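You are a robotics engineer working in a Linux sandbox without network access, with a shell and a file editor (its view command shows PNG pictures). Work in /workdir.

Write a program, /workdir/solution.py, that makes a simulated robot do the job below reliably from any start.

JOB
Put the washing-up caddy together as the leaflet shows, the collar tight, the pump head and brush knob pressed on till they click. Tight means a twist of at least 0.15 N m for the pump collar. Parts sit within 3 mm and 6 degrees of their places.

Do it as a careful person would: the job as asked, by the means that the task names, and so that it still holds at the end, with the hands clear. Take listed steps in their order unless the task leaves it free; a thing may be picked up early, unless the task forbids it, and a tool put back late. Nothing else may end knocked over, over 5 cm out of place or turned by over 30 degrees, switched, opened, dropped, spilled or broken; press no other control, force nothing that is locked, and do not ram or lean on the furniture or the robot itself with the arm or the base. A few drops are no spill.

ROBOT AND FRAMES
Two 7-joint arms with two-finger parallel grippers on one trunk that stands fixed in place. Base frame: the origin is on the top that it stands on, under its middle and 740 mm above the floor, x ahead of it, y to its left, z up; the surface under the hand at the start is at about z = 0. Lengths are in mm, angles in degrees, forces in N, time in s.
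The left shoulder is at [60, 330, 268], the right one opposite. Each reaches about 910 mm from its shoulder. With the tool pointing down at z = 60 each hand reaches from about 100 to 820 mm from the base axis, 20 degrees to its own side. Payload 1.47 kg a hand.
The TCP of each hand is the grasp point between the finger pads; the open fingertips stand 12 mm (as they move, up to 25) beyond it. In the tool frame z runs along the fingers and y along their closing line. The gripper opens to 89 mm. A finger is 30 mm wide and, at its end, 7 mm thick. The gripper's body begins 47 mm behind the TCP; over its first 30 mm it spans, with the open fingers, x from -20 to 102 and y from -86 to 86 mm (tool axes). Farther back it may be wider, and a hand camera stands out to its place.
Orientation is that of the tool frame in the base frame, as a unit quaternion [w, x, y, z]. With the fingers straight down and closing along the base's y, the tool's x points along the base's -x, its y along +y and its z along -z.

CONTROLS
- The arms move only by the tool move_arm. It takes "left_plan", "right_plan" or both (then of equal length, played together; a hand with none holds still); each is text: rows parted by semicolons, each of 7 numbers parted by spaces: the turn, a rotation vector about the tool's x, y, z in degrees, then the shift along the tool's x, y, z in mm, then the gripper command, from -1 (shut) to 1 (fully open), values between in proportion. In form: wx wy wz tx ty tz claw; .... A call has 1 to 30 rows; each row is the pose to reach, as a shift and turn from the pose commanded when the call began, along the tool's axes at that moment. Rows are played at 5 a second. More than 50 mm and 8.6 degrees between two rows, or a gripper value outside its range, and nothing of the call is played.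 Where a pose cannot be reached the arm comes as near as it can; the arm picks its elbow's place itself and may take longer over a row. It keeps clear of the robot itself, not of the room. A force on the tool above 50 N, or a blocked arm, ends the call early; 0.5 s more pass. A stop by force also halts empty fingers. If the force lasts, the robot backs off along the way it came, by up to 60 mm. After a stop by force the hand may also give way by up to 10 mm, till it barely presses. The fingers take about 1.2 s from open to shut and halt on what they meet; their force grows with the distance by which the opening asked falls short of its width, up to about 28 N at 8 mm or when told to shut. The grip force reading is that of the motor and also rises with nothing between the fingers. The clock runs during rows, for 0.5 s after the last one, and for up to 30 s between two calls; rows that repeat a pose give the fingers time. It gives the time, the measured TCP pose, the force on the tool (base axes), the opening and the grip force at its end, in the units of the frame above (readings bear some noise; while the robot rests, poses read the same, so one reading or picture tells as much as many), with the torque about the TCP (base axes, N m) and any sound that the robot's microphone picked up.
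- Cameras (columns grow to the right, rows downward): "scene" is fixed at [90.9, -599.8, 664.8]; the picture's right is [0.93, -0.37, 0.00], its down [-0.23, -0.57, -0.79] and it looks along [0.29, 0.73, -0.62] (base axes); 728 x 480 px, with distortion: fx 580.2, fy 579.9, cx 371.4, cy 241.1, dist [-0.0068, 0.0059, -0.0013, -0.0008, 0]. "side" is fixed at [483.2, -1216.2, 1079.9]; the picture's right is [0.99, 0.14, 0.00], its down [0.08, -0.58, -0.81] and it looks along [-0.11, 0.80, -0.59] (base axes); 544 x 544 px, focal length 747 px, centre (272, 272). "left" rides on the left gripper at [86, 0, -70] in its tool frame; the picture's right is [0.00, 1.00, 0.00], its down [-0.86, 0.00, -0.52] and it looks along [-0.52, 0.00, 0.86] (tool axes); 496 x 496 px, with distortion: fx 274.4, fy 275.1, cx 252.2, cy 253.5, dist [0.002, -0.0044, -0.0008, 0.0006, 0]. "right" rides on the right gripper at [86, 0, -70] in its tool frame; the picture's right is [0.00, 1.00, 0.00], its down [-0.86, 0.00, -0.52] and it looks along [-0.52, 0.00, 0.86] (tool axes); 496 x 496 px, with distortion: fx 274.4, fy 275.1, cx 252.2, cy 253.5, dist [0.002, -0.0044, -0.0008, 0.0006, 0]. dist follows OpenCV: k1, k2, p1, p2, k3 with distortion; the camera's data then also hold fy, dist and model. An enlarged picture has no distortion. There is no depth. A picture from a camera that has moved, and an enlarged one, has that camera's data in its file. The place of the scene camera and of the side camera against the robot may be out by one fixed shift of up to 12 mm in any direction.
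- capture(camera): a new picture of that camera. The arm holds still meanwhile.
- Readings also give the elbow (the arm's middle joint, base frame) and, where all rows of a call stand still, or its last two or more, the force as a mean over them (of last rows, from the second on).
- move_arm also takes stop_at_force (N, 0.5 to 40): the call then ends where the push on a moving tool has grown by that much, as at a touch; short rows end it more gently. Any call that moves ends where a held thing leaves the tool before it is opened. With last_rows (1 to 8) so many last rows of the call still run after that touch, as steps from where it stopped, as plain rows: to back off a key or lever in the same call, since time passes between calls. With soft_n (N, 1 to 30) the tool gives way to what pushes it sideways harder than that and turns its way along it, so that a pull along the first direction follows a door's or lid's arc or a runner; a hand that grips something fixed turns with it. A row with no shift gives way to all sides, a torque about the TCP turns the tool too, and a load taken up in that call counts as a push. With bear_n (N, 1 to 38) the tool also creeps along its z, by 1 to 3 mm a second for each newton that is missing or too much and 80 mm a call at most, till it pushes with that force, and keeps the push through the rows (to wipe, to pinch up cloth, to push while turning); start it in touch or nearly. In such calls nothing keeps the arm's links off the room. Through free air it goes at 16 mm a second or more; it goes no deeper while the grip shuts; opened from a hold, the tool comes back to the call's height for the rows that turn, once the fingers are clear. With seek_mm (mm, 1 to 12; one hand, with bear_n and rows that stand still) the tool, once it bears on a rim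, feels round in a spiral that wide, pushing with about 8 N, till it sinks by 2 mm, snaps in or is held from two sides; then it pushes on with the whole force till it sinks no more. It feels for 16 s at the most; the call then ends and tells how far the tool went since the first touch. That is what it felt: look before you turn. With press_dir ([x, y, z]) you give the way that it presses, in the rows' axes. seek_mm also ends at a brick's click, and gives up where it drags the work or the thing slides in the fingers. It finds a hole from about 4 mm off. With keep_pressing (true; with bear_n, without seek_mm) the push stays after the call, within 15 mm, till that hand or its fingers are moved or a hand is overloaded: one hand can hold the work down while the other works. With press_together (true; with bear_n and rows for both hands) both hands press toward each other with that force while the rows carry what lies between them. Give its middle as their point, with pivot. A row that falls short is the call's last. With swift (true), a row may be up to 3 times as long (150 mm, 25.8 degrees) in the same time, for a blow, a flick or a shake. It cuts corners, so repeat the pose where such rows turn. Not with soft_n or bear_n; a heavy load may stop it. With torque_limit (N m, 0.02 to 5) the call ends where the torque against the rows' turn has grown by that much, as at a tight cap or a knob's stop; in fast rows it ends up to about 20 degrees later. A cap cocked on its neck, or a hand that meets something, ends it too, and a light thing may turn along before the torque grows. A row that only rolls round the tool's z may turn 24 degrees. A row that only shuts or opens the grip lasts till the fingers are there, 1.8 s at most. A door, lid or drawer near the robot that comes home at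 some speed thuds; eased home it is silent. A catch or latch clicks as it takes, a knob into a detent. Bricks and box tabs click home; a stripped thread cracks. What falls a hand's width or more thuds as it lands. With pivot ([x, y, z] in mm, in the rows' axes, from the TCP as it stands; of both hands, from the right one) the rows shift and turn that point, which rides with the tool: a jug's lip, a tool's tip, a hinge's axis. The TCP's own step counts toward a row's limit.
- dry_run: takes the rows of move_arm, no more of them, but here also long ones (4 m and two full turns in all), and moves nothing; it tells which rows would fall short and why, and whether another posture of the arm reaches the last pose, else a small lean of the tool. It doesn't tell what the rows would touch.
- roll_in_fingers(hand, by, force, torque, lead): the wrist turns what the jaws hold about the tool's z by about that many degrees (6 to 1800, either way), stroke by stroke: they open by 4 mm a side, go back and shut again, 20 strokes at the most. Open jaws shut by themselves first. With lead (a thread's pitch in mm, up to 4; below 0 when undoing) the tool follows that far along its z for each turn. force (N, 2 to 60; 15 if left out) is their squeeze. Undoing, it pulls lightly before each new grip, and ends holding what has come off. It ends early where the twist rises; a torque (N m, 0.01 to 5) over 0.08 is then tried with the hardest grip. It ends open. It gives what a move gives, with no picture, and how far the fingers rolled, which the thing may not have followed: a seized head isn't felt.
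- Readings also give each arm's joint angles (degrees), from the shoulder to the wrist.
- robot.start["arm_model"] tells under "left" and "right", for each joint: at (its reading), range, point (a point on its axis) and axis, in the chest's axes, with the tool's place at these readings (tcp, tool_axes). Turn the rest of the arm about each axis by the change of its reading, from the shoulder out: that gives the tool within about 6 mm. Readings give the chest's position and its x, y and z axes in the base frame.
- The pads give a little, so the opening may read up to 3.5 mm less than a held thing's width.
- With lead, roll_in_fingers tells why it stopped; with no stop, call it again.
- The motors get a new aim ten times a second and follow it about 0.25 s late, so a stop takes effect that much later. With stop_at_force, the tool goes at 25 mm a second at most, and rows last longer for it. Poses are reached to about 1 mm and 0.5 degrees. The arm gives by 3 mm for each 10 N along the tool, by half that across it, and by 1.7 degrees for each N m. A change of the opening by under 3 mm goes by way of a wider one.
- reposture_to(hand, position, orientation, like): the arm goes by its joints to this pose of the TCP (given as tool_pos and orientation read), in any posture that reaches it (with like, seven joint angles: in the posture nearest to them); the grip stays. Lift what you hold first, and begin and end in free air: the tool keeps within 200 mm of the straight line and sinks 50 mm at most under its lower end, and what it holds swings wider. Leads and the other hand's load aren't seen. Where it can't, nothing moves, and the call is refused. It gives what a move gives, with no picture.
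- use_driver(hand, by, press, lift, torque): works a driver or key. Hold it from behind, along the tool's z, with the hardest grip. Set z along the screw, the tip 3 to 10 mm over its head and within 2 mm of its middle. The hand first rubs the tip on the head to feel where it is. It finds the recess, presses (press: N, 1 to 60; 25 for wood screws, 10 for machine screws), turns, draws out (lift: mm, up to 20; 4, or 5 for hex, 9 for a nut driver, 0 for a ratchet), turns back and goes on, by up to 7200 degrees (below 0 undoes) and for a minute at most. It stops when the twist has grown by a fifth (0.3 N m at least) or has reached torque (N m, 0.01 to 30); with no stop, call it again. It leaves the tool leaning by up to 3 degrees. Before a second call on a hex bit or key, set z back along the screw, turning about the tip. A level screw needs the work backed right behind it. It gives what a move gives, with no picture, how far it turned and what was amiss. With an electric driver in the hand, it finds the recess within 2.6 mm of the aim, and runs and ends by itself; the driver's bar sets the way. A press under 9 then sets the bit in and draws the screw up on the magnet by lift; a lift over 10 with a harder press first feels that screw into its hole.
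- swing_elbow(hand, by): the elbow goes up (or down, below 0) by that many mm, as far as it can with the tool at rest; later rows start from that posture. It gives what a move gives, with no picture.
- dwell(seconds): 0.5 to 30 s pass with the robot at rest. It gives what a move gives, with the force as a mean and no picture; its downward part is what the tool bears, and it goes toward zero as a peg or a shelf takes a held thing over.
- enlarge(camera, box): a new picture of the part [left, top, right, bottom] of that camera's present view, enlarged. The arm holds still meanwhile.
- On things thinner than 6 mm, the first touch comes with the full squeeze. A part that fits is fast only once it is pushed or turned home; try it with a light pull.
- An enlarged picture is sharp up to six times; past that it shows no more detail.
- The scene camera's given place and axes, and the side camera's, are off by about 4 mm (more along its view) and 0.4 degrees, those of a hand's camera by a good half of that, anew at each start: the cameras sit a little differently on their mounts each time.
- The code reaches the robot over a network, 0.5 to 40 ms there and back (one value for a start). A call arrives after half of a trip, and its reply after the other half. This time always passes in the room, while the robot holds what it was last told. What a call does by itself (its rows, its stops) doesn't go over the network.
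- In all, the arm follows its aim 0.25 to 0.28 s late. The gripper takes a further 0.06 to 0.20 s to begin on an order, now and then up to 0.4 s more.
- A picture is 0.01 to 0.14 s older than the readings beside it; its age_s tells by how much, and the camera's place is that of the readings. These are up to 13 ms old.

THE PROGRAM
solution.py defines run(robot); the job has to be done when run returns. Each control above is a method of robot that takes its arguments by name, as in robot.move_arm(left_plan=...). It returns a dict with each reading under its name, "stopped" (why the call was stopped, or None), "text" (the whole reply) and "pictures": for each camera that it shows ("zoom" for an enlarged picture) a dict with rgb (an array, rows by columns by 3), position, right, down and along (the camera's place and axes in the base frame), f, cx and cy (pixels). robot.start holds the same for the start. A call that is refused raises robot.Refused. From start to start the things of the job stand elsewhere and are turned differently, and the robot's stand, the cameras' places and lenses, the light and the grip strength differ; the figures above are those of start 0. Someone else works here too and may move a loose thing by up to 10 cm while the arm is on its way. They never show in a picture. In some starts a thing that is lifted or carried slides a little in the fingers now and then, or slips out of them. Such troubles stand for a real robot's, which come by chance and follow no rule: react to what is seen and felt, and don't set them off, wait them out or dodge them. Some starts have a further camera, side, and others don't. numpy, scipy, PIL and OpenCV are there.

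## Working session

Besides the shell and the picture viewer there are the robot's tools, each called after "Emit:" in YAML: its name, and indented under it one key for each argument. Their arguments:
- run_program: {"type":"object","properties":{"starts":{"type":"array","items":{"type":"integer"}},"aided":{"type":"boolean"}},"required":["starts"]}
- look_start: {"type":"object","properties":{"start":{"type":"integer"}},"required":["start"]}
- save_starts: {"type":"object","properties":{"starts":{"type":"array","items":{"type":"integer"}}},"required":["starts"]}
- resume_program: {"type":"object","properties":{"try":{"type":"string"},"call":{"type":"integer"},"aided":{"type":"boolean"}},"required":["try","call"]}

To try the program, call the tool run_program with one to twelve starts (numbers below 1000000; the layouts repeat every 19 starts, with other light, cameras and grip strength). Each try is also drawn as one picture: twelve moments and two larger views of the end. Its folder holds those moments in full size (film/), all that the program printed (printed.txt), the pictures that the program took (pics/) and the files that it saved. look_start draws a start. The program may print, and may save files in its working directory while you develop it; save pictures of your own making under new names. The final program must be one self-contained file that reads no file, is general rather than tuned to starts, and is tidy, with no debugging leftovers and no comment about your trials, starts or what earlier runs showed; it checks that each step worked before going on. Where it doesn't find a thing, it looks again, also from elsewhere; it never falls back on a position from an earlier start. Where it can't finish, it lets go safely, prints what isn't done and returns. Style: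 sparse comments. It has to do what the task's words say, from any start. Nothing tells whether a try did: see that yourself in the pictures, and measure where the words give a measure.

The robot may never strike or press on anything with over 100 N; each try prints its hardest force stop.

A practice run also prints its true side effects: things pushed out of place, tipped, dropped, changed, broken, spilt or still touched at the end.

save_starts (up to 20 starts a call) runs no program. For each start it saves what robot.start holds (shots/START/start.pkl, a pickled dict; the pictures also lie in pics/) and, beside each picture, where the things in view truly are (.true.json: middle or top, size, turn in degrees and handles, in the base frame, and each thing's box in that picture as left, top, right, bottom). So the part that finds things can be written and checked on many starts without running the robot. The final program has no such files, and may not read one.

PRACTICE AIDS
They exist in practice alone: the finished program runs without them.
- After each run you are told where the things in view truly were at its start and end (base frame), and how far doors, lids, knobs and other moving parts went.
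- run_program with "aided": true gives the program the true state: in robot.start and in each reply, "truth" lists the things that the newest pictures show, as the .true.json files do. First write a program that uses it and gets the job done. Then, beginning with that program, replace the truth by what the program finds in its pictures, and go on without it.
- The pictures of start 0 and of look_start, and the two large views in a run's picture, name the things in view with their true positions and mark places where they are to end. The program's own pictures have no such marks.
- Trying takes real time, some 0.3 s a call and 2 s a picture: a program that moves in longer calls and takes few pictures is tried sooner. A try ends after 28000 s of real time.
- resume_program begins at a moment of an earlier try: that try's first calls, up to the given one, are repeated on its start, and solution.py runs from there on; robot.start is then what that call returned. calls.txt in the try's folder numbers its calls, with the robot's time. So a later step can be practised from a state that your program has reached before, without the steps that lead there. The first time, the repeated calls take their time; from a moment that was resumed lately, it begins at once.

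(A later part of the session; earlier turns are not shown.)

```bash
cd /workdir && cat src/55_scene.py src/60_arm.py
```

```text
# ---------------------------------------------------------------- what is on the table

TABLE = np.array([[40, -640], [640, 640]])
TOP = box([-400, -900, -200], [1200, 900, 0])
STAND = (rod([0, 0, 0], [-110, 0, 900], 25) + drum(50, 0, 45) + box([-95, -30, 0], [70, 30, 112])
         + box([-400, 730, 0], [1200, 900, 1200]) + box([-400, -900, 0], [1200, -730, 1200]))


def tint_share(tint, views, points, within, others):
    """Of the views that show each point, the share in which the tint is within that distance of it."""
    near = np.zeros((len(views), len(points)), bool)
    for view, row in zip(views, near):
        framed = view.frames(points)
        pixels, depth = view.project(points[framed])
        columns, rows = np.round(pixels).astype(int).T
        row[framed] = view.tinted(tint)[rows, columns] * depth / view.f <= within
    share = near.any(0).astype(float)
    some = np.flatnonzero(share)
    shown = np.array([view.shows(points[some], others) for view in views])
    share[some] = (shown & near[:, some]).sum(0) / np.maximum(shown.sum(0), 1)
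    return share


def spun(thing, ups, step):
    """Orientations with each of the directions up, at all headings that look different."""
    yaw_step = min(30, np.degrees(1.4 * step / thing.mesh.radius))
    turns = []
    for up in unit(ups):
        span = (thing.period or 1) if abs(up[2]) > 0.999 else 360
        turns.append(rot(Z, np.linspace(0, span, int(np.ceil(span / yaw_step)), endpoint=False)) @ align(up, Z))
    return np.concatenate(turns)


def all_ups(thing, step):
    """Directions in the thing's frame, that many degrees apart, less those that look the same."""
    ups = []
    for tilt in np.arange(0, 180.1, step):
        count = int(thing.period * np.sin(np.radians(tilt)) / step) + 1
        ups += list(rot(Z, np.linspace(0, thing.period, count, endpoint=False)) @ rot(Y, tilt) @ Z)
    return ups


def standing(thing, turns):
    """Poses with these orientations, the mark over the origin and the lowest point level with it."""
    low = (turns[:, 2] @ thing.mesh.vertices.T).min(1)
    return pose(-(turns @ thing.mark) * [1, 1, 0] - low[:, None] * Z, turns)


class Scene:
    def __init__(self):
        self.base, self.leaflet, *self.packings = self.fixtures = make_fixtures()
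        self.parts = make_parts(self.base)
        self.cloths = Solids()

    def others(self, thing=None):
        return [other for other in (*self.fixtures, *self.parts)
                if other.sure and other is not thing and (self.base.sure or not getattr(other, 'fitted', False))]

    def solids(self, *but):
        return joined(other.solids.at(other.pose) for other in self.others() if other not in but)

    def ceiling(self, *but):
        """The room that things may take up whose places are not known."""
        unknown = [2 * thing.mesh.radius for thing in (*self.fixtures, *self.parts) if not thing.sure and thing not in but]
        solids = box([0, -900, 0], [900, 900, min(35 + max(unknown), 150)]) if unknown else Solids()
        if self.leaflet.sure:
            return solids + box([self.leaflet.pose[0, 3] + 96, -900, 0], [1200, 900, 1200])
        return solids + box([420, -900, 0], [1200, 900, 280]) + box([630, -900, 0], [1200, 900, 1200])

    def put(self, thing, T):
        """Notes where a thing is; the base takes the fitted parts along."""
        if thing is self.base:
            for part in self.parts:
                if part.fitted:
                    part.pose = T @ inv(thing.pose) @ part.pose
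        thing.pose, thing.sure = T, True

    def fit(self, part):
        seat = self.base.pose @ part.seat
        part.pose, part.fitted = pose([*apply(part.pose, part.mark)[:2], seat[2, 3] - part.thread], seat[:3, :3]), True

    def seat(self, part):
        """Where a part is to go, given how its parent stands."""
        T = self.base.pose @ part.seat
        if part.parent is not self.base:
            T[:2, 3] = part.parent.pose[:2, 3]
        return T

    def level(self, xy, thing):
        """The height of what a thing would stand on."""
        level = np.zeros(len(xy))
        for support in (self.base, *self.packings):
            if support.sure and isinstance(thing, Part):
                solids = support.solids.at(support.pose)
                for frame, half in zip(solids.frames, solids.half):
                    inside = np.abs(apply(inv(frame), np.c_[xy, level])[:, :2]) < half[:2] + 1
                    level = np.maximum(level, inside.all(1) * (frame[2, 3] + half[2]))
        return level

    def scan(self, thing, views, area, any_way=False):
        """Scored poses in an area for a thing that rests as it mostly does, or that lies any way."""
        others = self.others(thing)
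        step = np.clip(thing.mesh.radius / 14, 3.0, 9.0) * (1.3 if any_way else 1)
        xy = lattice(*[np.arange(low, high, step) for low, high in np.transpose(area)])
        floor = np.c_[xy, self.level(xy, thing)]
        if any_way:
            groups = [(up, (-6, 0, 7)) for up in all_ups(thing, 22.5)]
        else:
            groups = [(up, (sink,)) for up, sink in thing.rests]
        guesses = []
        for up, sinks in groups:
            shapes = standing(thing, spun(thing, [up], step))
            if thing is self.leaflet:
                shapes = shapes[shapes[:, 0, 1] > 0.9]
            spots = np.vstack([floor - sink * Z for sink in sinks])
            if thing.tint:
                spots = spots[tint_share(thing.tint, views, spots + apply(shapes[0], thing.mark)[2] * Z, 7, others) > 0.6]
            tiles = np.floor((spots[:, :2] - area[0]) / (40 * step)) @ [1, 1000]
            for tile in np.unique(tiles):
                some = spots[tiles == tile]
                guesses += peaks(match(thing, views, shapes, some, step, others), shapes, some)
        taken = self.solids(thing, self.base, *self.packings)
        guesses = sorted(guesses, key=lambda guess: -guess[0])[:600]
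        if guesses:
            free = thing.solids.at(np.array([T for _, T in guesses])).clearance(taken, 0) > -6
            guesses = list(itertools.compress(guesses, free))
        if not any_way:
            return best_fits(thing, views, others, guesses, RESTING, step, 9)
        ground = TOP + self.solids(*self.parts)
        return [(score + 0.02 * min(thing.solids.at(T).clearance(ground, 0) + 2, 0), T)
                for score, T in best_fits(thing, views, others, guesses, FREE, step, 9)]

    def on_seat(self, part, views):
        """The scored pose of a part that is in its seat or partly so."""
        seat = self.seat(part)
        offsets = lattice(steps(2, 1), steps(2, 1), [0])
        leans = from_rotvec(lattice(steps(2, 2), steps(2, 2), [0]))
        turns = about(seat[:3, 3], rot(Z, steps(180, 10)) if part.period == 360 else leans)
        return max((track(part, shifted(seat, lift * Z), views, self.others(part), offsets, 1.7, turns)
                    for lift in np.arange(-part.thread, min(part.entry, 30) + 2, 3)), key=lambda fit: fit[0])

    def candidates(self, thing, views, area, any_way=False):
        fits = self.scan(thing, views, area, any_way)
        if isinstance(thing, Part) and not any_way and self.base.sure and getattr(thing.parent, 'fitted', True):
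            xy = self.seat(thing)[:2, 3]
            if (xy > area[0] - 10).all() and (xy < area[1] + 10).all():
                fits.append(self.on_seat(thing, views))
        return sorted(fits, key=lambda fit: -fit[0])

    def find_cloths(self, views):
        """Boxes round the garments, in two layers."""
        step, self.cloths = 8, Solids()
        axes = [np.arange(low, high, step) for low, high in ((0, 700), (-800, 800))]
        for tint, (z, top) in itertools.product(CLOTHS, ((12, 30), (42, 72))):
            points = lattice(*axes, [z])
            filled = tint_share(tint, views, points, 2, self.others()).reshape(len(axes[0]), -1) > 0.8
            labels, count = ndimage.label(ndimage.binary_opening(filled))
            for label in range(1, count + 1):
                cells = points[labels.ravel() == label]
                if len(cells) > 20:
                    frame = turn(Z, heading(np.linalg.svd(cells - cells.mean(0), full_matrices=False)[2][0]))
                    cells = apply(inv(frame), cells)
                    for piece in np.array_split(cells[np.argsort(cells[:, 0])], 3):
                        self.cloths += box([*piece.min(0)[:2] - 3, 0], [*piece.max(0)[:2] + 3, top], 8).at(frame)


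# ---------------------------------------------------------------- arms

MARGIN = 14.0
JOINT_EFFORT = np.array([1, 1, 1, 1, 0.7, 0.7, 0.4])
JOINT_REACH = np.radians([650, 650, 450, 550, 300, 300, 140])
Grasp = collections.namedtuple('Grasp', 'tool width cost firm')


class Trouble(Exception):
    """A step that did not work; the part is looked for and taken up anew."""


class Arm:
    def __init__(self, rig, hand):
        self.rig, self.hand = rig, hand
        start = rig.reading
        self.chain = Chain(start['arm_model'][hand], pose(start['chest position'], np.transpose(start['chest axes'])))
        self.links = link_solids(self.chain)
        self.column = (drum(64, 0, 14) + drum(50, 0, 300)).at(pose(self.chain.shoulder * [1, 1, 0]))
        self.side = np.sign(self.chain.shoulder[1])
        self.aim, self.asked = self.tool, self.width
        self.part = self.grasp = self.held_width = self.firm = self.table_colour = None
        self.lens = start['pictures'][hand]
        self.pixels = len(self.lens['rgb'])
        self.mount = self.offset = np.eye(4)
        self.refused = self.shunned = np.zeros((0, 7))
        self.trail = collections.deque(maxlen=6)
        postures = self.chain.postures(pose([320, 500 * self.side, 380], rot(Z, -60 * self.side) @ DOWN))
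        self.home = postures[np.argmin(self.strain(postures))]

    def read(self, name):
        return np.array(self.rig.reading[f'{self.hand}_{name}'], float)

    @property
    def tool(self):
        return pose(self.read('tool_pos'), Rotation.from_quat(np.roll(self.read('orientation'), -1)).as_matrix())

    @property
    def joints(self):
        return self.read('joint angles')

    @property
    def width(self):
        return float(self.read('width'))

    @property
    def other(self):
        return next(arm for arm in self.rig.arms if arm is not self)

    def load(self):
        """The hand with what it holds, in the tool frame."""
        return hand_solids(self.width) + (self.part.solids.at(self.grasp) if self.part else Solids())

    def body(self, q=None, load=None):
        links = self.chain.links(self.joints if q is None else q)
        hand = (self.load() if load is None else load).at(links[6] @ self.chain.tool)
        return hand + joined(solids.at(links[i]) for i, solids in self.links.items())

    def blinds(self):
        return self.body(load=Solids()) + hand_solids(self.width).at(self.tool) + self.column

    def clearance(self, q, obstacles, load=None):
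        """How far the arm keeps from the obstacles; from itself, any gap counts as ample."""
        load = self.load() if load is None else load
        links = self.chain.links(q)
        tool = links[6] @ self.chain.tool
        own = [load.at(inv(links[i]) @ tool).clearance(self.links[i], 1) for i in (1, 3, 4)]
        wrist = self.links[4].at(links[4]) + self.links[5].at(links[5])
        own.append(wrist.at(inv(links[1])).clearance(self.links[1], 1))
        free = np.minimum(self.body(q, load).clearance(obstacles), (load.at(tool) + wrist).clearance(self.column))
        own = np.min(own, 0)
        return np.where(own > 0, free, np.minimum(free, MARGIN - 1 + own / 2))

    def allowed(self, q):
        """Which postures are unlike those that the robot would not take."""
        return (np.abs(q[:, None] - self.refused).max(2) > 4).all(1)

    def shun(self, q):
        self.shunned = np.vstack([self.shunned, q])

    def strain(self, q):
        """How awkward postures are: near a joint's end, twisted, or with the elbow low."""
        elbow = apply(self.chain.links(q)[2], [self.chain.elbow])[..., 0, :]
        twist = np.abs(q[..., [0, 2, 4]])
        return (3 * np.maximum(25 - self.chain.margin(q), 0) + 0.2 * (565 - elbow[..., 2])
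                + twist @ [0, 0.25, 0.1] + np.maximum(twist - [90, 55, 75], 0) @ [0.3, 0.5, 1.0])

    def effort(self, q):
        return length((q - self.joints) * JOINT_EFFORT)

    def bother(self, T):
        """A quick guess at how awkward a tool pose is."""
        outward = unit((T[:3, 3] - self.chain.shoulder) * [1, 1, 0])
        return (0.3 * max(angle(T[:3, 0], outward) - 105, 0) + 0.02 * angle(T[:3, 0], self.tool[:3, 0])
                + 0.1 * angle(T[:3, 2], outward - 2 * Z) + self.rig.whim())

    def posture(self, T, obstacles, load=None, margin=MARGIN, then=()):
        """The easiest free posture for T, from which the tool can go straight on to other poses; and its cost."""
        if load is not None and load.at(T).clearance(obstacles, margin) < margin:
            return None, np.inf
        postures = self.chain.postures(T)
        postures = postures[(self.chain.margin(postures) > 6) & self.allowed(postures)]
        if not len(postures):
            return None, np.inf
        cost = (self.strain(postures) + 0.25 * self.effort(postures) + 2 * self.rig.whim()
                + 100 * (np.abs(postures[:, None] - self.shunned).max(2) < 25).sum(1))
        order = np.argsort(cost)
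        for some in (order[:4], order[4::4]):
            if len(some):
                good = self.clearance(postures[some], obstacles, load) >= margin
                for further in then:
                    if good.any():
                        q = self.chain.follow(postures[some], further)
                        good &= (self.chain.margin(q) > 5) & (np.abs(q - postures[some]).max(1) < 50)
                        good &= self.clearance(q, obstacles, Solids()) >= MARGIN
                if good.any():
                    return postures[some[good][0]], cost[some[good][0]]
        return None, np.inf

    def stations(self, ends, obstacles, scatter):
        """Free postures that a way between two others might go through."""
        tools, random = self.chain.forward(ends), self.rig.random
        lifts = [[up * Z - back * T[:3, 2] for T in tools]
                 for up, back in ((25, 0), (50, 0), (85, 0), (130, 0), (200, 0), (300, 0), (0, 50), (60, 110))]
        tight = ends[self.clearance(ends, obstacles) < MARGIN + 1.5]
        if len(tight):
            lifts += [2 * [rot(Z, a) @ [35, 0, 25]] for a in range(0, 360, 45)]
        lifted = self.chain.follow(np.tile(ends, (len(lifts), 1)), shifted(tools, np.array(lifts)).reshape(-1, 4, 4))
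        nudged = tight[:, None] + 14 * np.vstack([np.eye(7), -np.eye(7)])
        known = np.vstack([lifted, *nudged, self.home, *self.trail])
        blends = random.uniform(size=(60, 7))
        mixed = random.choice(known, 60) * blends + random.choice(known, 60) * (1 - blends)
        stations = np.vstack([known, mixed + random.normal(0, scatter, mixed.shape)])
        x, _, z = self.chain.forward(stations)[:, :3, 3].T
        stations = stations[(self.chain.margin(stations) > 4) & (x > -150) & (z < 700)]
        return stations[self.clearance(stations, obstacles) >= MARGIN]

    def passable(self, a, b, obstacles, room_a, room_b):
        """Whether the straight line of the joints is free; near its ends, the room that is there will do."""
        travel = np.abs(b - a) @ JOINT_REACH
        share = np.linspace(0, 1, int(travel / 18) + 2)
        needed = np.minimum(np.minimum(room_a + 0.1 * travel * share, room_b + 0.1 * travel * (1 - share)), MARGIN)
        q = a + share[:, None] * (b - a)
        return self.allowed(q[1:]).all() and all((self.clearance(q[some], obstacles) >= needed[some]).all()
                                                 for some in (slice(len(q) // 16, None, len(q) // 8 + 1), slice(None)))

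    def route(self, goal, obstacles):
        """Postures to go through, in straight lines of the joints, on a short free way to the goal."""
        ends = np.array([self.joints, goal])
        for scatter in (12, 25, 35, 45):
            nodes = np.vstack([ends, self.stations(ends, obstacles, scatter)])
            room = np.r_[self.clearance(ends, obstacles) - 1.5, np.full(len(nodes) - 2, MARGIN)]
            cost, checked = length((nodes[:, None] - nodes) * JOINT_EFFORT) + 6, set()
            for _ in range(250):
                distance, before = dijkstra(cost, indices=1, return_predecessors=True)
                if distance[0] > 1e5:
                    break
                way = [0]
                while way[-1] != 1:
                    way.append(before[way[-1]])
                for i, j in set(zip(way, way[1:])) - checked:
                    if not self.passable(nodes[i], nodes[j], obstacles, room[i], room[j]):
                        cost[i, j] = cost[j, i] = 1e6
                        break
                    checked.add((i, j))
                else:
                    return nodes[way]
        return None

    def reposture(self, q, T):
        """Goes straight by the joints to q, which reaches T; what the robot refuses is tried in halves."""
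        try:
            reply = self.call(T, 'reposture_to', hand=self.hand, position=T[:3, 3].tolist(), like=q.tolist(),
                              orientation=np.roll(Rotation.from_matrix(T[:3, :3]).as_quat(), 1).tolist())
        except self.rig.robot.Refused as refusal:
            note('refused', self.hand, q.round(), refusal)
            if self.effort(q) > 15:
                half = (self.joints + q) / 2
                return self.reposture(half, self.chain.forward(half)) and self.reposture(q, T)
            self.refused = np.vstack([self.refused, q])
            return False
        if reply['stopped']:
            raise Trouble(f'the {self.hand} arm was stopped on its way: {reply["stopped"]}')
        self.trail.append(self.joints)
        return np.abs(self.joints - q).max() < 20

    def travel(self, goal, T=None):
        """Goes to a posture, ending exactly at T if that is given. Tells whether it got there."""
        for _ in range(3):
            way = self.route(goal, self.rig.obstacles(self))
            if way is None:
                break
            stops = [a + share * (b - a) for a, b in zip(way, way[1:])
                     for share in np.linspace(0, 1, int(np.max(np.abs(b - a) * JOINT_EFFORT) / 45) + 2)[1:]]
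            for q in stops:
                if not self.reposture(q, T if q is stops[-1] and T is not None else self.chain.forward(q)):
                    break
            if self.stands_like(goal):
                return True
        return False

    def stands_like(self, q):
        now, then = self.chain.links(self.joints), self.chain.links(q)
        return gap(now[3], then[3])[1] < 20 and np.less(gap(self.tool, then[6] @ self.chain.tool), (12, 4)).all()

    @property
    def parked(self):
        return self.effort(self.home) < 12

    def park(self):
        if not (self.parked or self.part or self.travel(self.home)):
            if not ((self.other.parked or self.other.travel(self.other.home)) and self.travel(self.home)):
                raise Trouble(f'the {self.hand} arm finds no way back')

    def call(self, goal, control, **arguments):
        """Calls a control and keeps track of the commanded pose, round which the tool lands with some scatter."""
        start = self.tool
        reply = self.rig.call(control, **arguments)
        tool = self.tool
        if "row's line" in str(reply['stopped']):
            run = (goal - self.aim)[:3, 3]
            self.aim = between(self.aim, goal, np.clip((tool - self.aim)[:3, 3] @ run / (run @ run + 1e-9), 0, 1))
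        elif reply['stopped'] or goal is None:
            self.aim = tool
        elif length(self.read('force')) > 3.5:
            self.aim = goal
        else:
            self.aim = tool if np.greater(gap(tool, goal), (5, 1.5)).any() else between(goal, tool, 0.08)
        if self.part and self.part.clicks and 'snap' in reply['text']:
            self.part.fast = True
        self.check_hold(between(start, tool, 0.5))
        self.other.check_hold(self.other.tool)
        return reply

    def check_hold(self, tool):
        if self.part and self.width < self.held_width / 2:
            part, self.part = self.part, None
            part.pose = tool @ self.grasp
            raise Trouble(f'the {part.name} slipped out of the fingers')

    def play(self, rows, **options):
        claw = np.clip(self.asked / 44.5 - 1, -1, 1)
        plan = '; '.join(' '.join(f'{x:.3f}' for x in (*row, claw)) for row in rows)
        goal = self.aim @ pose(rows[-1][3:], from_rotvec(rows[-1][:3]))
        return self.call(goal, 'move_arm', **{f'{self.hand}_plan': plan}, **options)

    def move(self, T, step=15.0, **options):
        """Goes straight to T in rows of that length."""
        change = inv(self.aim) @ T
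        whole = np.concatenate([rotvec(change[:3, :3]), change[:3, 3]])
        count = int(max(length(whole[3:]) / step, length(whole[:3]) / min(step / 2, 8))) + 1
        return self.play(np.linspace(0, whole, min(count, 30) + 1)[1:], **options)

    def go(self, T, step=15.0, **options):
        reply = self.move(T, step, **options)
        if gap(self.tool, T)[0] > 4 and not reply['stopped']:
            reply = self.move(T, 4, stop_at_force=6)
        if gap(self.tool, T)[0] > 6:
            raise Trouble(f'the {self.hand} hand stopped short: {reply["stopped"]}')

    def feel_to(self, T, step):
        """Goes to T where there is little room; nothing should be met on the way."""
        self.move(T, step, stop_at_force=5)
        if gap(self.aim, T)[0] > 2:
            raise Trouble(f'the {self.hand} hand met something on its way')

    def press(self, T, step, force):
        """Goes down to T or till the force is reached, and leaves no load on the tool."""
        if not self.move(T, step, stop_at_force=force)['stopped'] and self.tool[2, 3] - T[2, 3] > 1.5:
            self.move(shifted(T, (self.tool[2, 3] - T[2, 3] - 0.5) * Z), 3)

    def push(self, way, force):
        """Pushes down what has about that far to go."""
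        self.press(shifted(self.aim, -(way + 0.6 * force) * Z), 2, force)

    def grip(self, opening):
        self.asked = opening
        if abs(self.width - opening) > 1.2:
            self.play([np.zeros(6)])

    def hold(self, part, grasp):
        self.part, self.grasp, self.held_width, self.firm = part, inv(grasp.tool), self.width, grasp.firm
        part.fast = False

    @property
    def held(self):
        return Grasp(inv(self.grasp), self.held_width, 0, self.firm)

    def let_go(self, opening):
        """Open the fingers; gives the part that they held."""
        part, self.part = self.part, None
        part.pose = self.tool @ self.grasp
        self.grip(opening)
        return part

    def enlarge(self, low, high):
        reply = self.rig.call('enlarge', camera=self.hand, box=[int(round(x)) for x in (*low, *high)])
        return View(reply['pictures']['zoom'], self, self.blinds() + self.other.blinds() + STAND)

    def picture(self, centre, size):
        """A picture of a region of that size."""
        seen = apply(inv(self.tool @ CAMERA), centre)
        scale = self.lens['f'] / max(seen[2], 1)
        half = np.clip(size / 2 * scale, self.pixels / 12, self.pixels / 2)
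        middle = np.clip(seen[:2] * scale + [self.lens['cx'], self.lens['cy']], half, self.pixels - half)
        return self.enlarge(middle - half, middle + half)

    def panorama(self):
        """Two pictures that cover the view down to the fingers."""
        return [self.enlarge(self.pixels * np.array([left, 0]), self.pixels * np.array([left + 0.6, 0.6]))
                for left in (0, 0.4)]
```

```bash
cd /workdir && cat src/65_plan.py src/70_rig.py
```

```text
# ---------------------------------------------------------------- choosing grasps

Reach = collections.namedtuple('Reach', 'arm grasp opening before posture cost')
STANDOFF, HOVER = 70.0, 14.0


def backed(T, by):
    """Tool poses drawn back along the fingers."""
    return T @ pose(-np.multiply.outer(by, Z))


@functools.lru_cache(None)
def grasps(part):
    """Ways to hold a part, best first, as the tool's pose in the part's frame; twins are left out."""
    found = []
    for rank, (width, a, b, closings) in enumerate([*part.holds, *part.handles]):
        line, tip, turns = np.linspace(a, b, 25), tip_reach(width), []
        for y in closings:
            z = unit(y[2] * y - Z + 1e-6 * X)
            turns.append(np.transpose([cross(y, z), y, z]) @ rot(Y, np.arange(-165, 181, 15)))
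        places = lattice([0, -6, 6, -11, 11, -13, 13], [0], tip - np.array([-1, 1, 2.5, 4, 5.5, 7, 10, 14, 18]))
        tools = (pose(line[12], np.concatenate(turns))[:, None] @ pose(-places)).reshape(-1, 4, 4)
        touch = apply(inv(tools), line)
        on_pad = (np.abs(touch[..., 0]) < 14) & (touch[..., 2] < tip - 0.5) & (touch[..., 2] > tip - 32)
        span = length(line[0] - line[-1])
        overlap = on_pad.mean(1) * span
        side, _, height = (touch * on_pad[..., None]).sum(1).T / np.maximum(on_pad.sum(1), 1)
        cost = (15 * rank + 0.7 * angle(tools[:, :3, 2], -Z) + 40 * np.maximum(1 - overlap / min(span, 20), 0)
                + 1.5 * np.abs(side) + 4 * np.maximum(7 - (tip - height), 0) + 0.3 * np.maximum(tip - height - 12, 0))
        good = np.flatnonzero((overlap > 5) & (tip - height > 2))
        good = good[finger_solids(round(width + 1.6)).at(backed(tools[good], -0.8)).clearance(part.solids, 1) > 0]
        good = good[palm_solids(round(width)).at(tools[good]).clearance(part.solids, 4) > 3]
        found += [Grasp(tools[k], width, cost[k], rank < len(part.holds)) for k in good]
    return sorted(found, key=lambda grasp: grasp.cost)


def way_in(tools, opening, obstacles):
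    """The clearance of the open hand as it comes to each of these poses along its fingers."""
    way = backed(tools[:, None], np.array([0, 8, 20, 35, 50, STANDOFF]))
    return hand_solids(opening).at(way).clearance(obstacles, 10).min(1)


def way_out(load, T, obstacles, ways=(Z,), most=220):
    """The nearest pose at which the load is well clear, on the straight way from T that scrapes least."""
    distances, ends = np.arange(0, most, 10), []
    for way in ways:
        poses = shifted(T, distances[:, None] * way)
        room = load.at(poses).clearance(obstacles, MARGIN + 4)
        end = np.argmax(room >= room.max() - 1)
        scraping = np.maximum(min(room[0], 2) - room[:end + 1], 0).sum()
        ends.append((distances[end] + 20 * scraping - 10 * room[end], poses[end]))
    return min(ends, key=lambda end: end[0])[1]


def cheapest(reaches):
    """The best of the first few; more are tried while all are costly."""
    best = None
    for count, reach in enumerate(filter(None, reaches), 1):
        best = min(best or reach, reach, key=lambda each: each.cost)
        if count >= 8 or best.cost < 14 + 6 * count:
            break
    return best


class Planner:
    """Finds ways to take a part up, to pass it from hand to hand and to set it down."""

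    def __init__(self, rig, part, goals):
        self.arms, self.part, self.goals = rig.arms, part, goals
        frail = joined(other.solids.at(other.pose) for other in rig.scene.others(part) if getattr(other, 'clicks', False))
        self.things = TOP + STAND + rig.scene.solids(part) + frail.grown(2) + joined(arm.column for arm in self.arms)
        self.cloths, self.least_room = rig.scene.cloths, 1.2
        self.room = {arm: rig.obstacles(arm, parked=True, but=[part]) for arm in self.arms}

    def tools_at(self, places, grasp, upmost, margin):
        """The tool's poses for a grasp of the part at these places, where the shut hand has room."""
        tools = places @ grasp.tool
        tools = tools[tools[:, 2, 2] < upmost]
        return tools[hand_solids(grasp.width).at(tools).clearance(self.things, margin + 1) > margin]

    @staticmethod
    def crowding(arm, tool, opening):
        """A cost for going so near the robot's own parts that it may refuse to."""
        parts = arm.column + arm.other.column + arm.other.body(arm.other.home, Solids())
        return 10 * (10 - way_in(tool[None], opening, parts.grown(20))[0])

    def taking(self, grasp):
        return self.tools_at(self.part.pose @ self.part.twins, grasp, -0.25, self.least_room)

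    def leaving(self, grasp):
        return self.tools_at(self.goals, grasp, 0.3, 2.0)

    def picks(self, grasp, arms):
        """The best way for each arm to take the part where it lies."""
        tools = self.taking(grasp)
        lying = self.part.solids.at(self.part.pose)
        options = []
        for play in (14, 7):
            opening = min(grasp.width + play, 89)
            free = tools[way_in(tools, opening, self.things + lying) > self.least_room]
            over = hand_solids(opening).at(shifted(free, 7 * Z))
            costs = (14 - play + 4 * (8 - over.clearance(self.things, 8)) + np.minimum(40, 4 * (5 - over.clearance(self.cloths, 5)))
                     + 0.2 * angle(free[:, :3, 2], -Z))
            options += [(cost, T, opening) for cost, T in zip(costs, free)]

        def reaches(arm):
            for cost, T, opening in sorted(options, key=lambda option: option[0] + arm.bother(option[1])):
                before = way_out(hand_solids(opening), backed(T, STANDOFF), self.things + self.cloths, [-T[:3, 2]], 60)
                q, strain = arm.posture(before, self.room[arm] + lying, hand_solids(opening), then=[T, shifted(T, 45 * Z)])
                if q is not None:
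                    cost += 0.4 * strain + self.crowding(arm, T, opening)
                    yield Reach(arm, grasp._replace(tool=inv(self.part.pose) @ T), opening, before, q, cost)

        return list(filter(None, (cheapest(reaches(arm)) for arm in arms)))

    def placing(self, arm, grasp):
        """The best way for an arm to bring the part, held so, to one of the goals."""
        tools = self.leaving(grasp)
        opening = min(grasp.width + 10, 89)
        down = shifted(tools[:, None], np.arange(0, self.part.entry + 30, 10)[:, None] * Z)
        palm_room = palm_solids(round(grasp.width)).at(down).clearance(self.things, 12).min(1)
        finger_room = finger_solids(round(grasp.width)).at(down).clearance(self.things, 10).min(1)
        room = np.min([way_in(tools, opening, self.things), palm_room, finger_room], 0)
        costs = 5 * np.maximum(7 - room, 0) + 3 * (12 - palm_room)
        load = hand_solids(grasp.width) + self.part.solids.at(inv(grasp.tool))

        def reaches():
            for cost, T in sorted(zip(costs[room > 2], tools[room > 2]), key=lambda option: option[0] + arm.bother(option[1])):
                before = way_out(load, shifted(T, (self.part.entry + HOVER) * Z), self.things + self.cloths)
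                q, strain = arm.posture(before, self.room[arm], load, then=[T, backed(T, STANDOFF)])
                if q is not None:
                    cost += 0.4 * strain + self.crowding(arm, T, opening)
                    yield Reach(arm, grasp._replace(tool=T), opening, before, q, cost)

        return cheapest(reaches())

    def direct(self):
        """The best pick from which the same hand can go on to the goal."""
        best, least, tries = None, np.inf, 25
        for grasp in grasps(self.part):
            if grasp.cost + 35 > least or tries == 0:
                break
            if grasp.firm and len(self.taking(grasp)) and len(self.leaving(grasp)):
                tries -= best is not None
                for pick in self.picks(grasp, self.arms):
                    placing = self.placing(pick.arm, grasp)
                    if placing and grasp.cost + pick.cost + placing.cost < least:
                        least = grasp.cost + pick.cost + placing.cost
                        best = pick._replace(cost=least)
        return best

    def seconds(self):
        """Plain grasps that leave room at the goal, each with all its twins."""
        plain = [grasp for grasp in grasps(self.part) if grasp.firm and grasp.cost < 125 and grasp.tool[2, 2] < 0.1]
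        plain = [grasp for grasp in plain if round(angle(grasp.tool[:3, 2], -Z)) % 30 == 0 and len(self.leaving(grasp))]
        return [(grasp, self.part.twins[::1 if self.part.period else 2] @ grasp.tool) for grasp in plain]

    def partners(self, held, most=np.inf):
        """Grasps for a second hand that keep clear of the one that holds the part, best first."""
        fingers = finger_solids(round(held.width)).at(held.tool)
        holder = hand_solids(held.width).at(held.tool)
        leaving = hand_solids(held.width + 14).at(backed(held.tool, np.arange(0, 60, 12)))
        for start in range(0, len(self.seconds), 40):
            some = self.seconds[start:start + 40]
            clear = {width: finger_solids(round(width)).at(np.array([tools for _, tools in some])).clearance(fingers, 3) > 1.8
                     for width in {grasp.width for grasp, _ in some}}
            for k, (grasp, tools) in enumerate(some):
                if grasp.cost > most:
                    return
                tools, opening = tools[clear[grasp.width][k]], min(grasp.width + 14, 89)
                if len(tools):
                    tools = tools[way_in(tools, opening, holder) > 1.8]
                    tools = tools[leaving.at(inv(tools)[:, None]).clearance(hand_solids(grasp.width), 3).min(1) > 1.8]
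                    for T in tools[np.argsort(-hand_solids(opening).at(backed(tools, 5)).clearance(holder))][:2]:
                        yield grasp._replace(tool=T)

    def indirect(self):
        """The best pick after which the part can be passed to the other hand."""
        firsts, found = [], []
        for grasp in grasps(self.part):
            slip = grasp.cost - 0.7 * angle(grasp.tool[:3, 2], -Z)
            tools = self.taking(grasp) if slip < 130 else ()
            if len(tools):
                firsts.append((slip + 0.8 * angle(tools[:, :3, 2], -Z).min(), grasp))
        for own, grasp in sorted(firsts, key=lambda first: first[0]):
            least = min([pick.cost for pick in found], default=300)
            if own + 40 > least or len(found) >= 6 and least < 200 or len(found) >= 30:
                break
            partner = next(self.partners(grasp, least - own - 20), None)
            for pick in self.picks(grasp, self.arms) if partner else ():
                if self.placing(pick.arm.other, partner):
                    found.append(pick._replace(cost=own + pick.cost + partner.cost))
        return min(found, key=lambda pick: pick.cost, default=None)

    def first(self):
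        """How to take the part up: so that one hand can fit it, unless that is very awkward."""
        for self.least_room in (1.2, 0.1):
            direct = self.direct()
            indirect = None if direct and direct.cost < 220 else self.indirect()
            if direct or indirect:
                return indirect if not direct or indirect and indirect.cost + 60 < direct.cost else direct
        return None

    def meeting(self, giver, held):
        """Where the hands can meet: the giver's posture there, and the way of the other hand to the part."""
        taker, load = giver.other, giver.load()
        for partner in itertools.islice((grasp for grasp in self.partners(held) if self.placing(taker, grasp)), 6):
            a, b = held.tool[:3, 2], partner.tool[:3, 2]
            across = unit(a - b)
            under = unit(cross(cross(across, a + b - 0.01 * held.tool[:3, 0]), across))
            upright = np.array([-giver.side * Y, -Z, giver.side * X]).T @ np.array([across, under, cross(across, under)])
            opening, meetings = min(partner.width + 14, 89), []
            for z, x, yaw, roll in itertools.product((190, 250, 320), (300, 230), (0, 25, -25), (0, 45, -45, 90, -90, 135, -135, 180)):
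                R = rot(Z, yaw) @ rot(Y, roll) @ upright
                T = pose([x, 0, z] - R @ self.part.mesh.middle, R)
                giving, taking = T @ held.tool, T @ partner.tool
                q, strain = giver.posture(giving, self.room[giver], load, then=[backed(giving, 60)])
                if q is not None:
                    before = backed(taking, STANDOFF)
                    p, more = taker.posture(before, self.room[taker] + giver.body(q), hand_solids(opening), then=[taking])
                    if p is not None:
                        meetings.append((q, Reach(taker, partner, opening, before, p, strain + more + 0.3 * z)))
                        if len(meetings) == 4:
                            break
            if meetings:
                return min(meetings, key=lambda meeting: meeting[1].cost)
        return None, None


# ---------------------------------------------------------------- looking for things

SEEN, PLAIN = 0.36, 0.48
SURVEYS = ([(320, 500, -60), (290, 260, -10), (360, 20, 20)],
           [(430, 440, 0), (250, 430, -120), (300, 150, -90), (250, 60, -170), (440, 150, -30)])


class Lost(Exception):
    """A thing that the job needs is nowhere to be seen."""


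def square(centre, half):
    return np.array([centre[:2] - half, centre[:2] + half])


def outer_points(thing, T):
    vertices = thing.mesh.vertices
    return apply(T, vertices[np.linspace(0, len(vertices) - 1, 40).astype(int)])


class Rig:
    """The robot, and what it knows of the table."""

    def __init__(self, robot):
        self.robot, self.reading, self.scene = robot, robot.start, Scene()
        self.random, self.calibrated = np.random.default_rng(0), False
        self.setbacks = self.doubts = 0
        self.arms = [Arm(self, hand) for hand in HANDS]

    def whim(self):
        """A chance cost, so that what has failed is not simply done the same way again."""
        return self.random.uniform(0, 8 * min(self.setbacks, 4))

    def call(self, control, **arguments):
        reply = getattr(self.robot, control)(**arguments)
        if 'left_tool_pos' in reply:
            self.reading = reply
        return reply

    def obstacles(self, arm, parked=False, but=()):
        but = [*but, *(each.part for each in self.arms)]
        return (TOP + STAND + self.scene.solids(*but) + self.scene.cloths + self.scene.ceiling(*but)
                + arm.other.column + arm.other.body(arm.other.home if parked else None).grown(10))

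    def free_arms(self, point):
        return sorted((arm for arm in self.arms if not arm.part), key=lambda arm: -arm.side * point[1])

    def look(self, arm, points, targets, apart=(), elevation=55, distance=200, spare=Solids()):
        """Brings a camera to where it sees the points, from another side than the given places do."""
        centre, obstacles = (points.min(0) + points.max(0)) / 2, self.obstacles(arm) + spare
        blinds = arm.other.blinds() + arm.column + STAND + self.scene.solids(*targets) + self.scene.cloths
        tools, costs, now = [], [], arm.tool[:3, 3]
        _, spread, axes = np.linalg.svd((points - points.mean(0))[:, :2], full_matrices=False)
        edge_on = axes[0] * (spread[1] < 0.1 * spread[0])
        for azimuth, high in itertools.product(range(0, 360, 20), (25, 35, 45, 57, 70, 82)):
            out = rot(Z, azimuth) @ rot(Y, -high) @ X
            cost = (250 * blinds.hides(centre + distance * out, points).mean() + abs(high - elevation) + 120 * abs(out[:2] @ edge_on)
                    + sum(2.5 * max(65 - angle(out, eye - centre), 0) for eye in apart))
            for further, roll in itertools.product((0, 60, 130), (0, 50, -50)):
                R = rot(out, roll) @ rot(Z, azimuth + 180) @ DOWN @ rot(Y, high - 70)
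                T = pose(centre + (distance + further) * out - R @ CAMERA[:3, 3], R)
                crossing = max(arm.side * (arm.other.tool[1, 3] - T[1, 3]), 0)
                tools.append(T)
                costs.append(cost + 0.2 * further + 0.08 * abs(roll) + 0.06 * length(T[:3, 3] - now) + crossing + arm.bother(T))

        def postures():
            options = []
            for k in np.argsort(costs):
                if len(options) >= 12 or len(options) >= 2 and costs[k] + 20 > options[0][0]:
                    yield options.pop(0)[1]
                q, strain = arm.posture(tools[k], obstacles, arm.load())
                if q is not None:
                    options = sorted(options + [(costs[k] + 0.35 * strain, q)], key=lambda option: option[0])
            yield from (q for _, q in options)

        return any(arm.travel(q) for q in itertools.islice(postures(), 6))

    def inspect(self, points, size, targets, count=2, arms=None, **where):
        """Pictures of the points from different sides."""
        centre, views = (points.min(0) + points.max(0)) / 2, []
        for arm in arms or self.free_arms(centre):
            arm.other.park()
            while len(views) < count and self.look(arm, points, targets, [view.eye for view in views], **where):
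                views.append(arm.picture(centre, size))
            if len(views) == count:
                break
        return views

    def survey(self, places):
        views = []
        for arm in self.free_arms(Y):
            arm.other.park()
            for x, y, yaw in places:
                q, _ = arm.posture(pose([x, y * arm.side, 385], rot(Z, yaw * arm.side) @ DOWN), self.obstacles(arm))
                if q is not None and arm.travel(q):
                    views += arm.panorama()
            if arm.table_colour is None:
                colours = [view.colours()[::8, ::8].reshape(-1, 3) for view in views if view.arm is arm]
                arm.table_colour = np.median(np.vstack(colours), 0)
        return views

    def confirm(self, thing, T, least):
        """Takes a close look at a place, and notes how the thing lies if it is there."""
        scene, size = self.scene, 2 * thing.mesh.radius + 50
        views = self.inspect(outer_points(thing, T), size, [thing], distance=max(200, size))
        area = square(apply(T, thing.mark), 16)
        fits = scene.candidates(thing, views, area)
        if isinstance(thing, Part):
            loose = [refine(thing, T, views, scene.others(thing)) for _, T in fits[:2]]
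            loose = [(agreement(thing, T, views, scene.others(thing)), T) for T in loose]
            fits += [(score - 0.04, T) for score, T in loose + scene.scan(thing, views, area, any_way=True)]
        score, T = max(fits, key=lambda fit: fit[0], default=(0, None))
        note('confirm', thing, score, T, views=views)
        if score > least:
            scene.put(thing, T)
        return thing.sure

    def search(self, thing, views, area, trust=np.inf, least=PLAIN):
        """Looks for a thing in these pictures, and goes to see the likeliest places unless one scores over trust."""
        tried = []
        for any_way in (False, True)[:1 + isinstance(thing, Part)]:
            fits = self.scene.candidates(thing, views, area, any_way)
            for score, T in fits:
                middle = apply(T, thing.mesh.middle)
                if score < 0.25 or len(tried) >= 2 + 2 * any_way:
                    break
                if all(length(middle - other) > 20 for other in tried):
                    tried.append(middle)
                    note('search', thing, score, T)
                    if score > trust and not any_way and T[2, 2] > 0.99:
                        self.scene.put(thing, T)
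                    if thing.sure or self.confirm(thing, T, least):
                        return True
        return False

    def locate(self, thing):
        """Finds a thing anew: near where it last was, else on the whole table."""
        thing.sure = False
        for least, elevation in ((PLAIN, 75), (SEEN, 50)):
            if thing.pose is not None:
                centre = thing.middle * [1, 1, 0] + 20 * Z
                around = centre + lattice(steps(90, 45), steps(90, 45), [20])
                views = self.inspect(around, 330 + thing.mesh.radius, [], elevation=elevation, distance=300)
                if self.search(thing, views, square(centre, 150), least=least):
                    return
            if any(self.search(thing, self.survey(places), TABLE, least=least) for places in SURVEYS[::-1]):
                return
        raise Lost(f'the {thing.name} is not to be found')

    def calibrate(self, survey):
        base = self.scene.base
        for _ in range(3):
            views = [view for view in survey if view.frames(outer_points(base, base.pose)).mean() > 0.7]
            for arm in self.arms:
                views += self.inspect(outer_points(base, base.pose), 260, [base], 3, [arm], distance=230)
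            miss = calibrate(self.arms, base, views, self.scene.others(base))
            note('calibrated', base, miss, base.pose, views=views)
            if miss < 0.5:
                self.calibrated = True
                return
            survey = []
            self.locate(base)
        raise Lost('the pictures of the base do not agree')

    def take_stock(self):
        """Finds everything on the table."""
        scene = self.scene
        for arm in self.arms:
            arm.move(shifted(arm.tool, max(370 - arm.tool[2, 3], 0) * Z), 30)
            arm.grip(89)
        views = self.survey(SURVEYS[0])
        for thing in (scene.leaflet, scene.base, *scene.packings, *scene.parts):
            areas = [TABLE]
            if thing is scene.leaflet:
                areas = [TABLE * [0, 0.6] + [[420, 0], [720, 0]]]
            elif thing in scene.parts[4:]:
                areas.insert(0, square(scene.packings[1].middle, 130))
            if not thing.sure and not any(self.search(thing, views, area, PLAIN) for area in areas):
                self.locate(thing)
            if thing is scene.base and not self.calibrated:
                self.calibrate(views)
        scene.find_cloths(views)
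```

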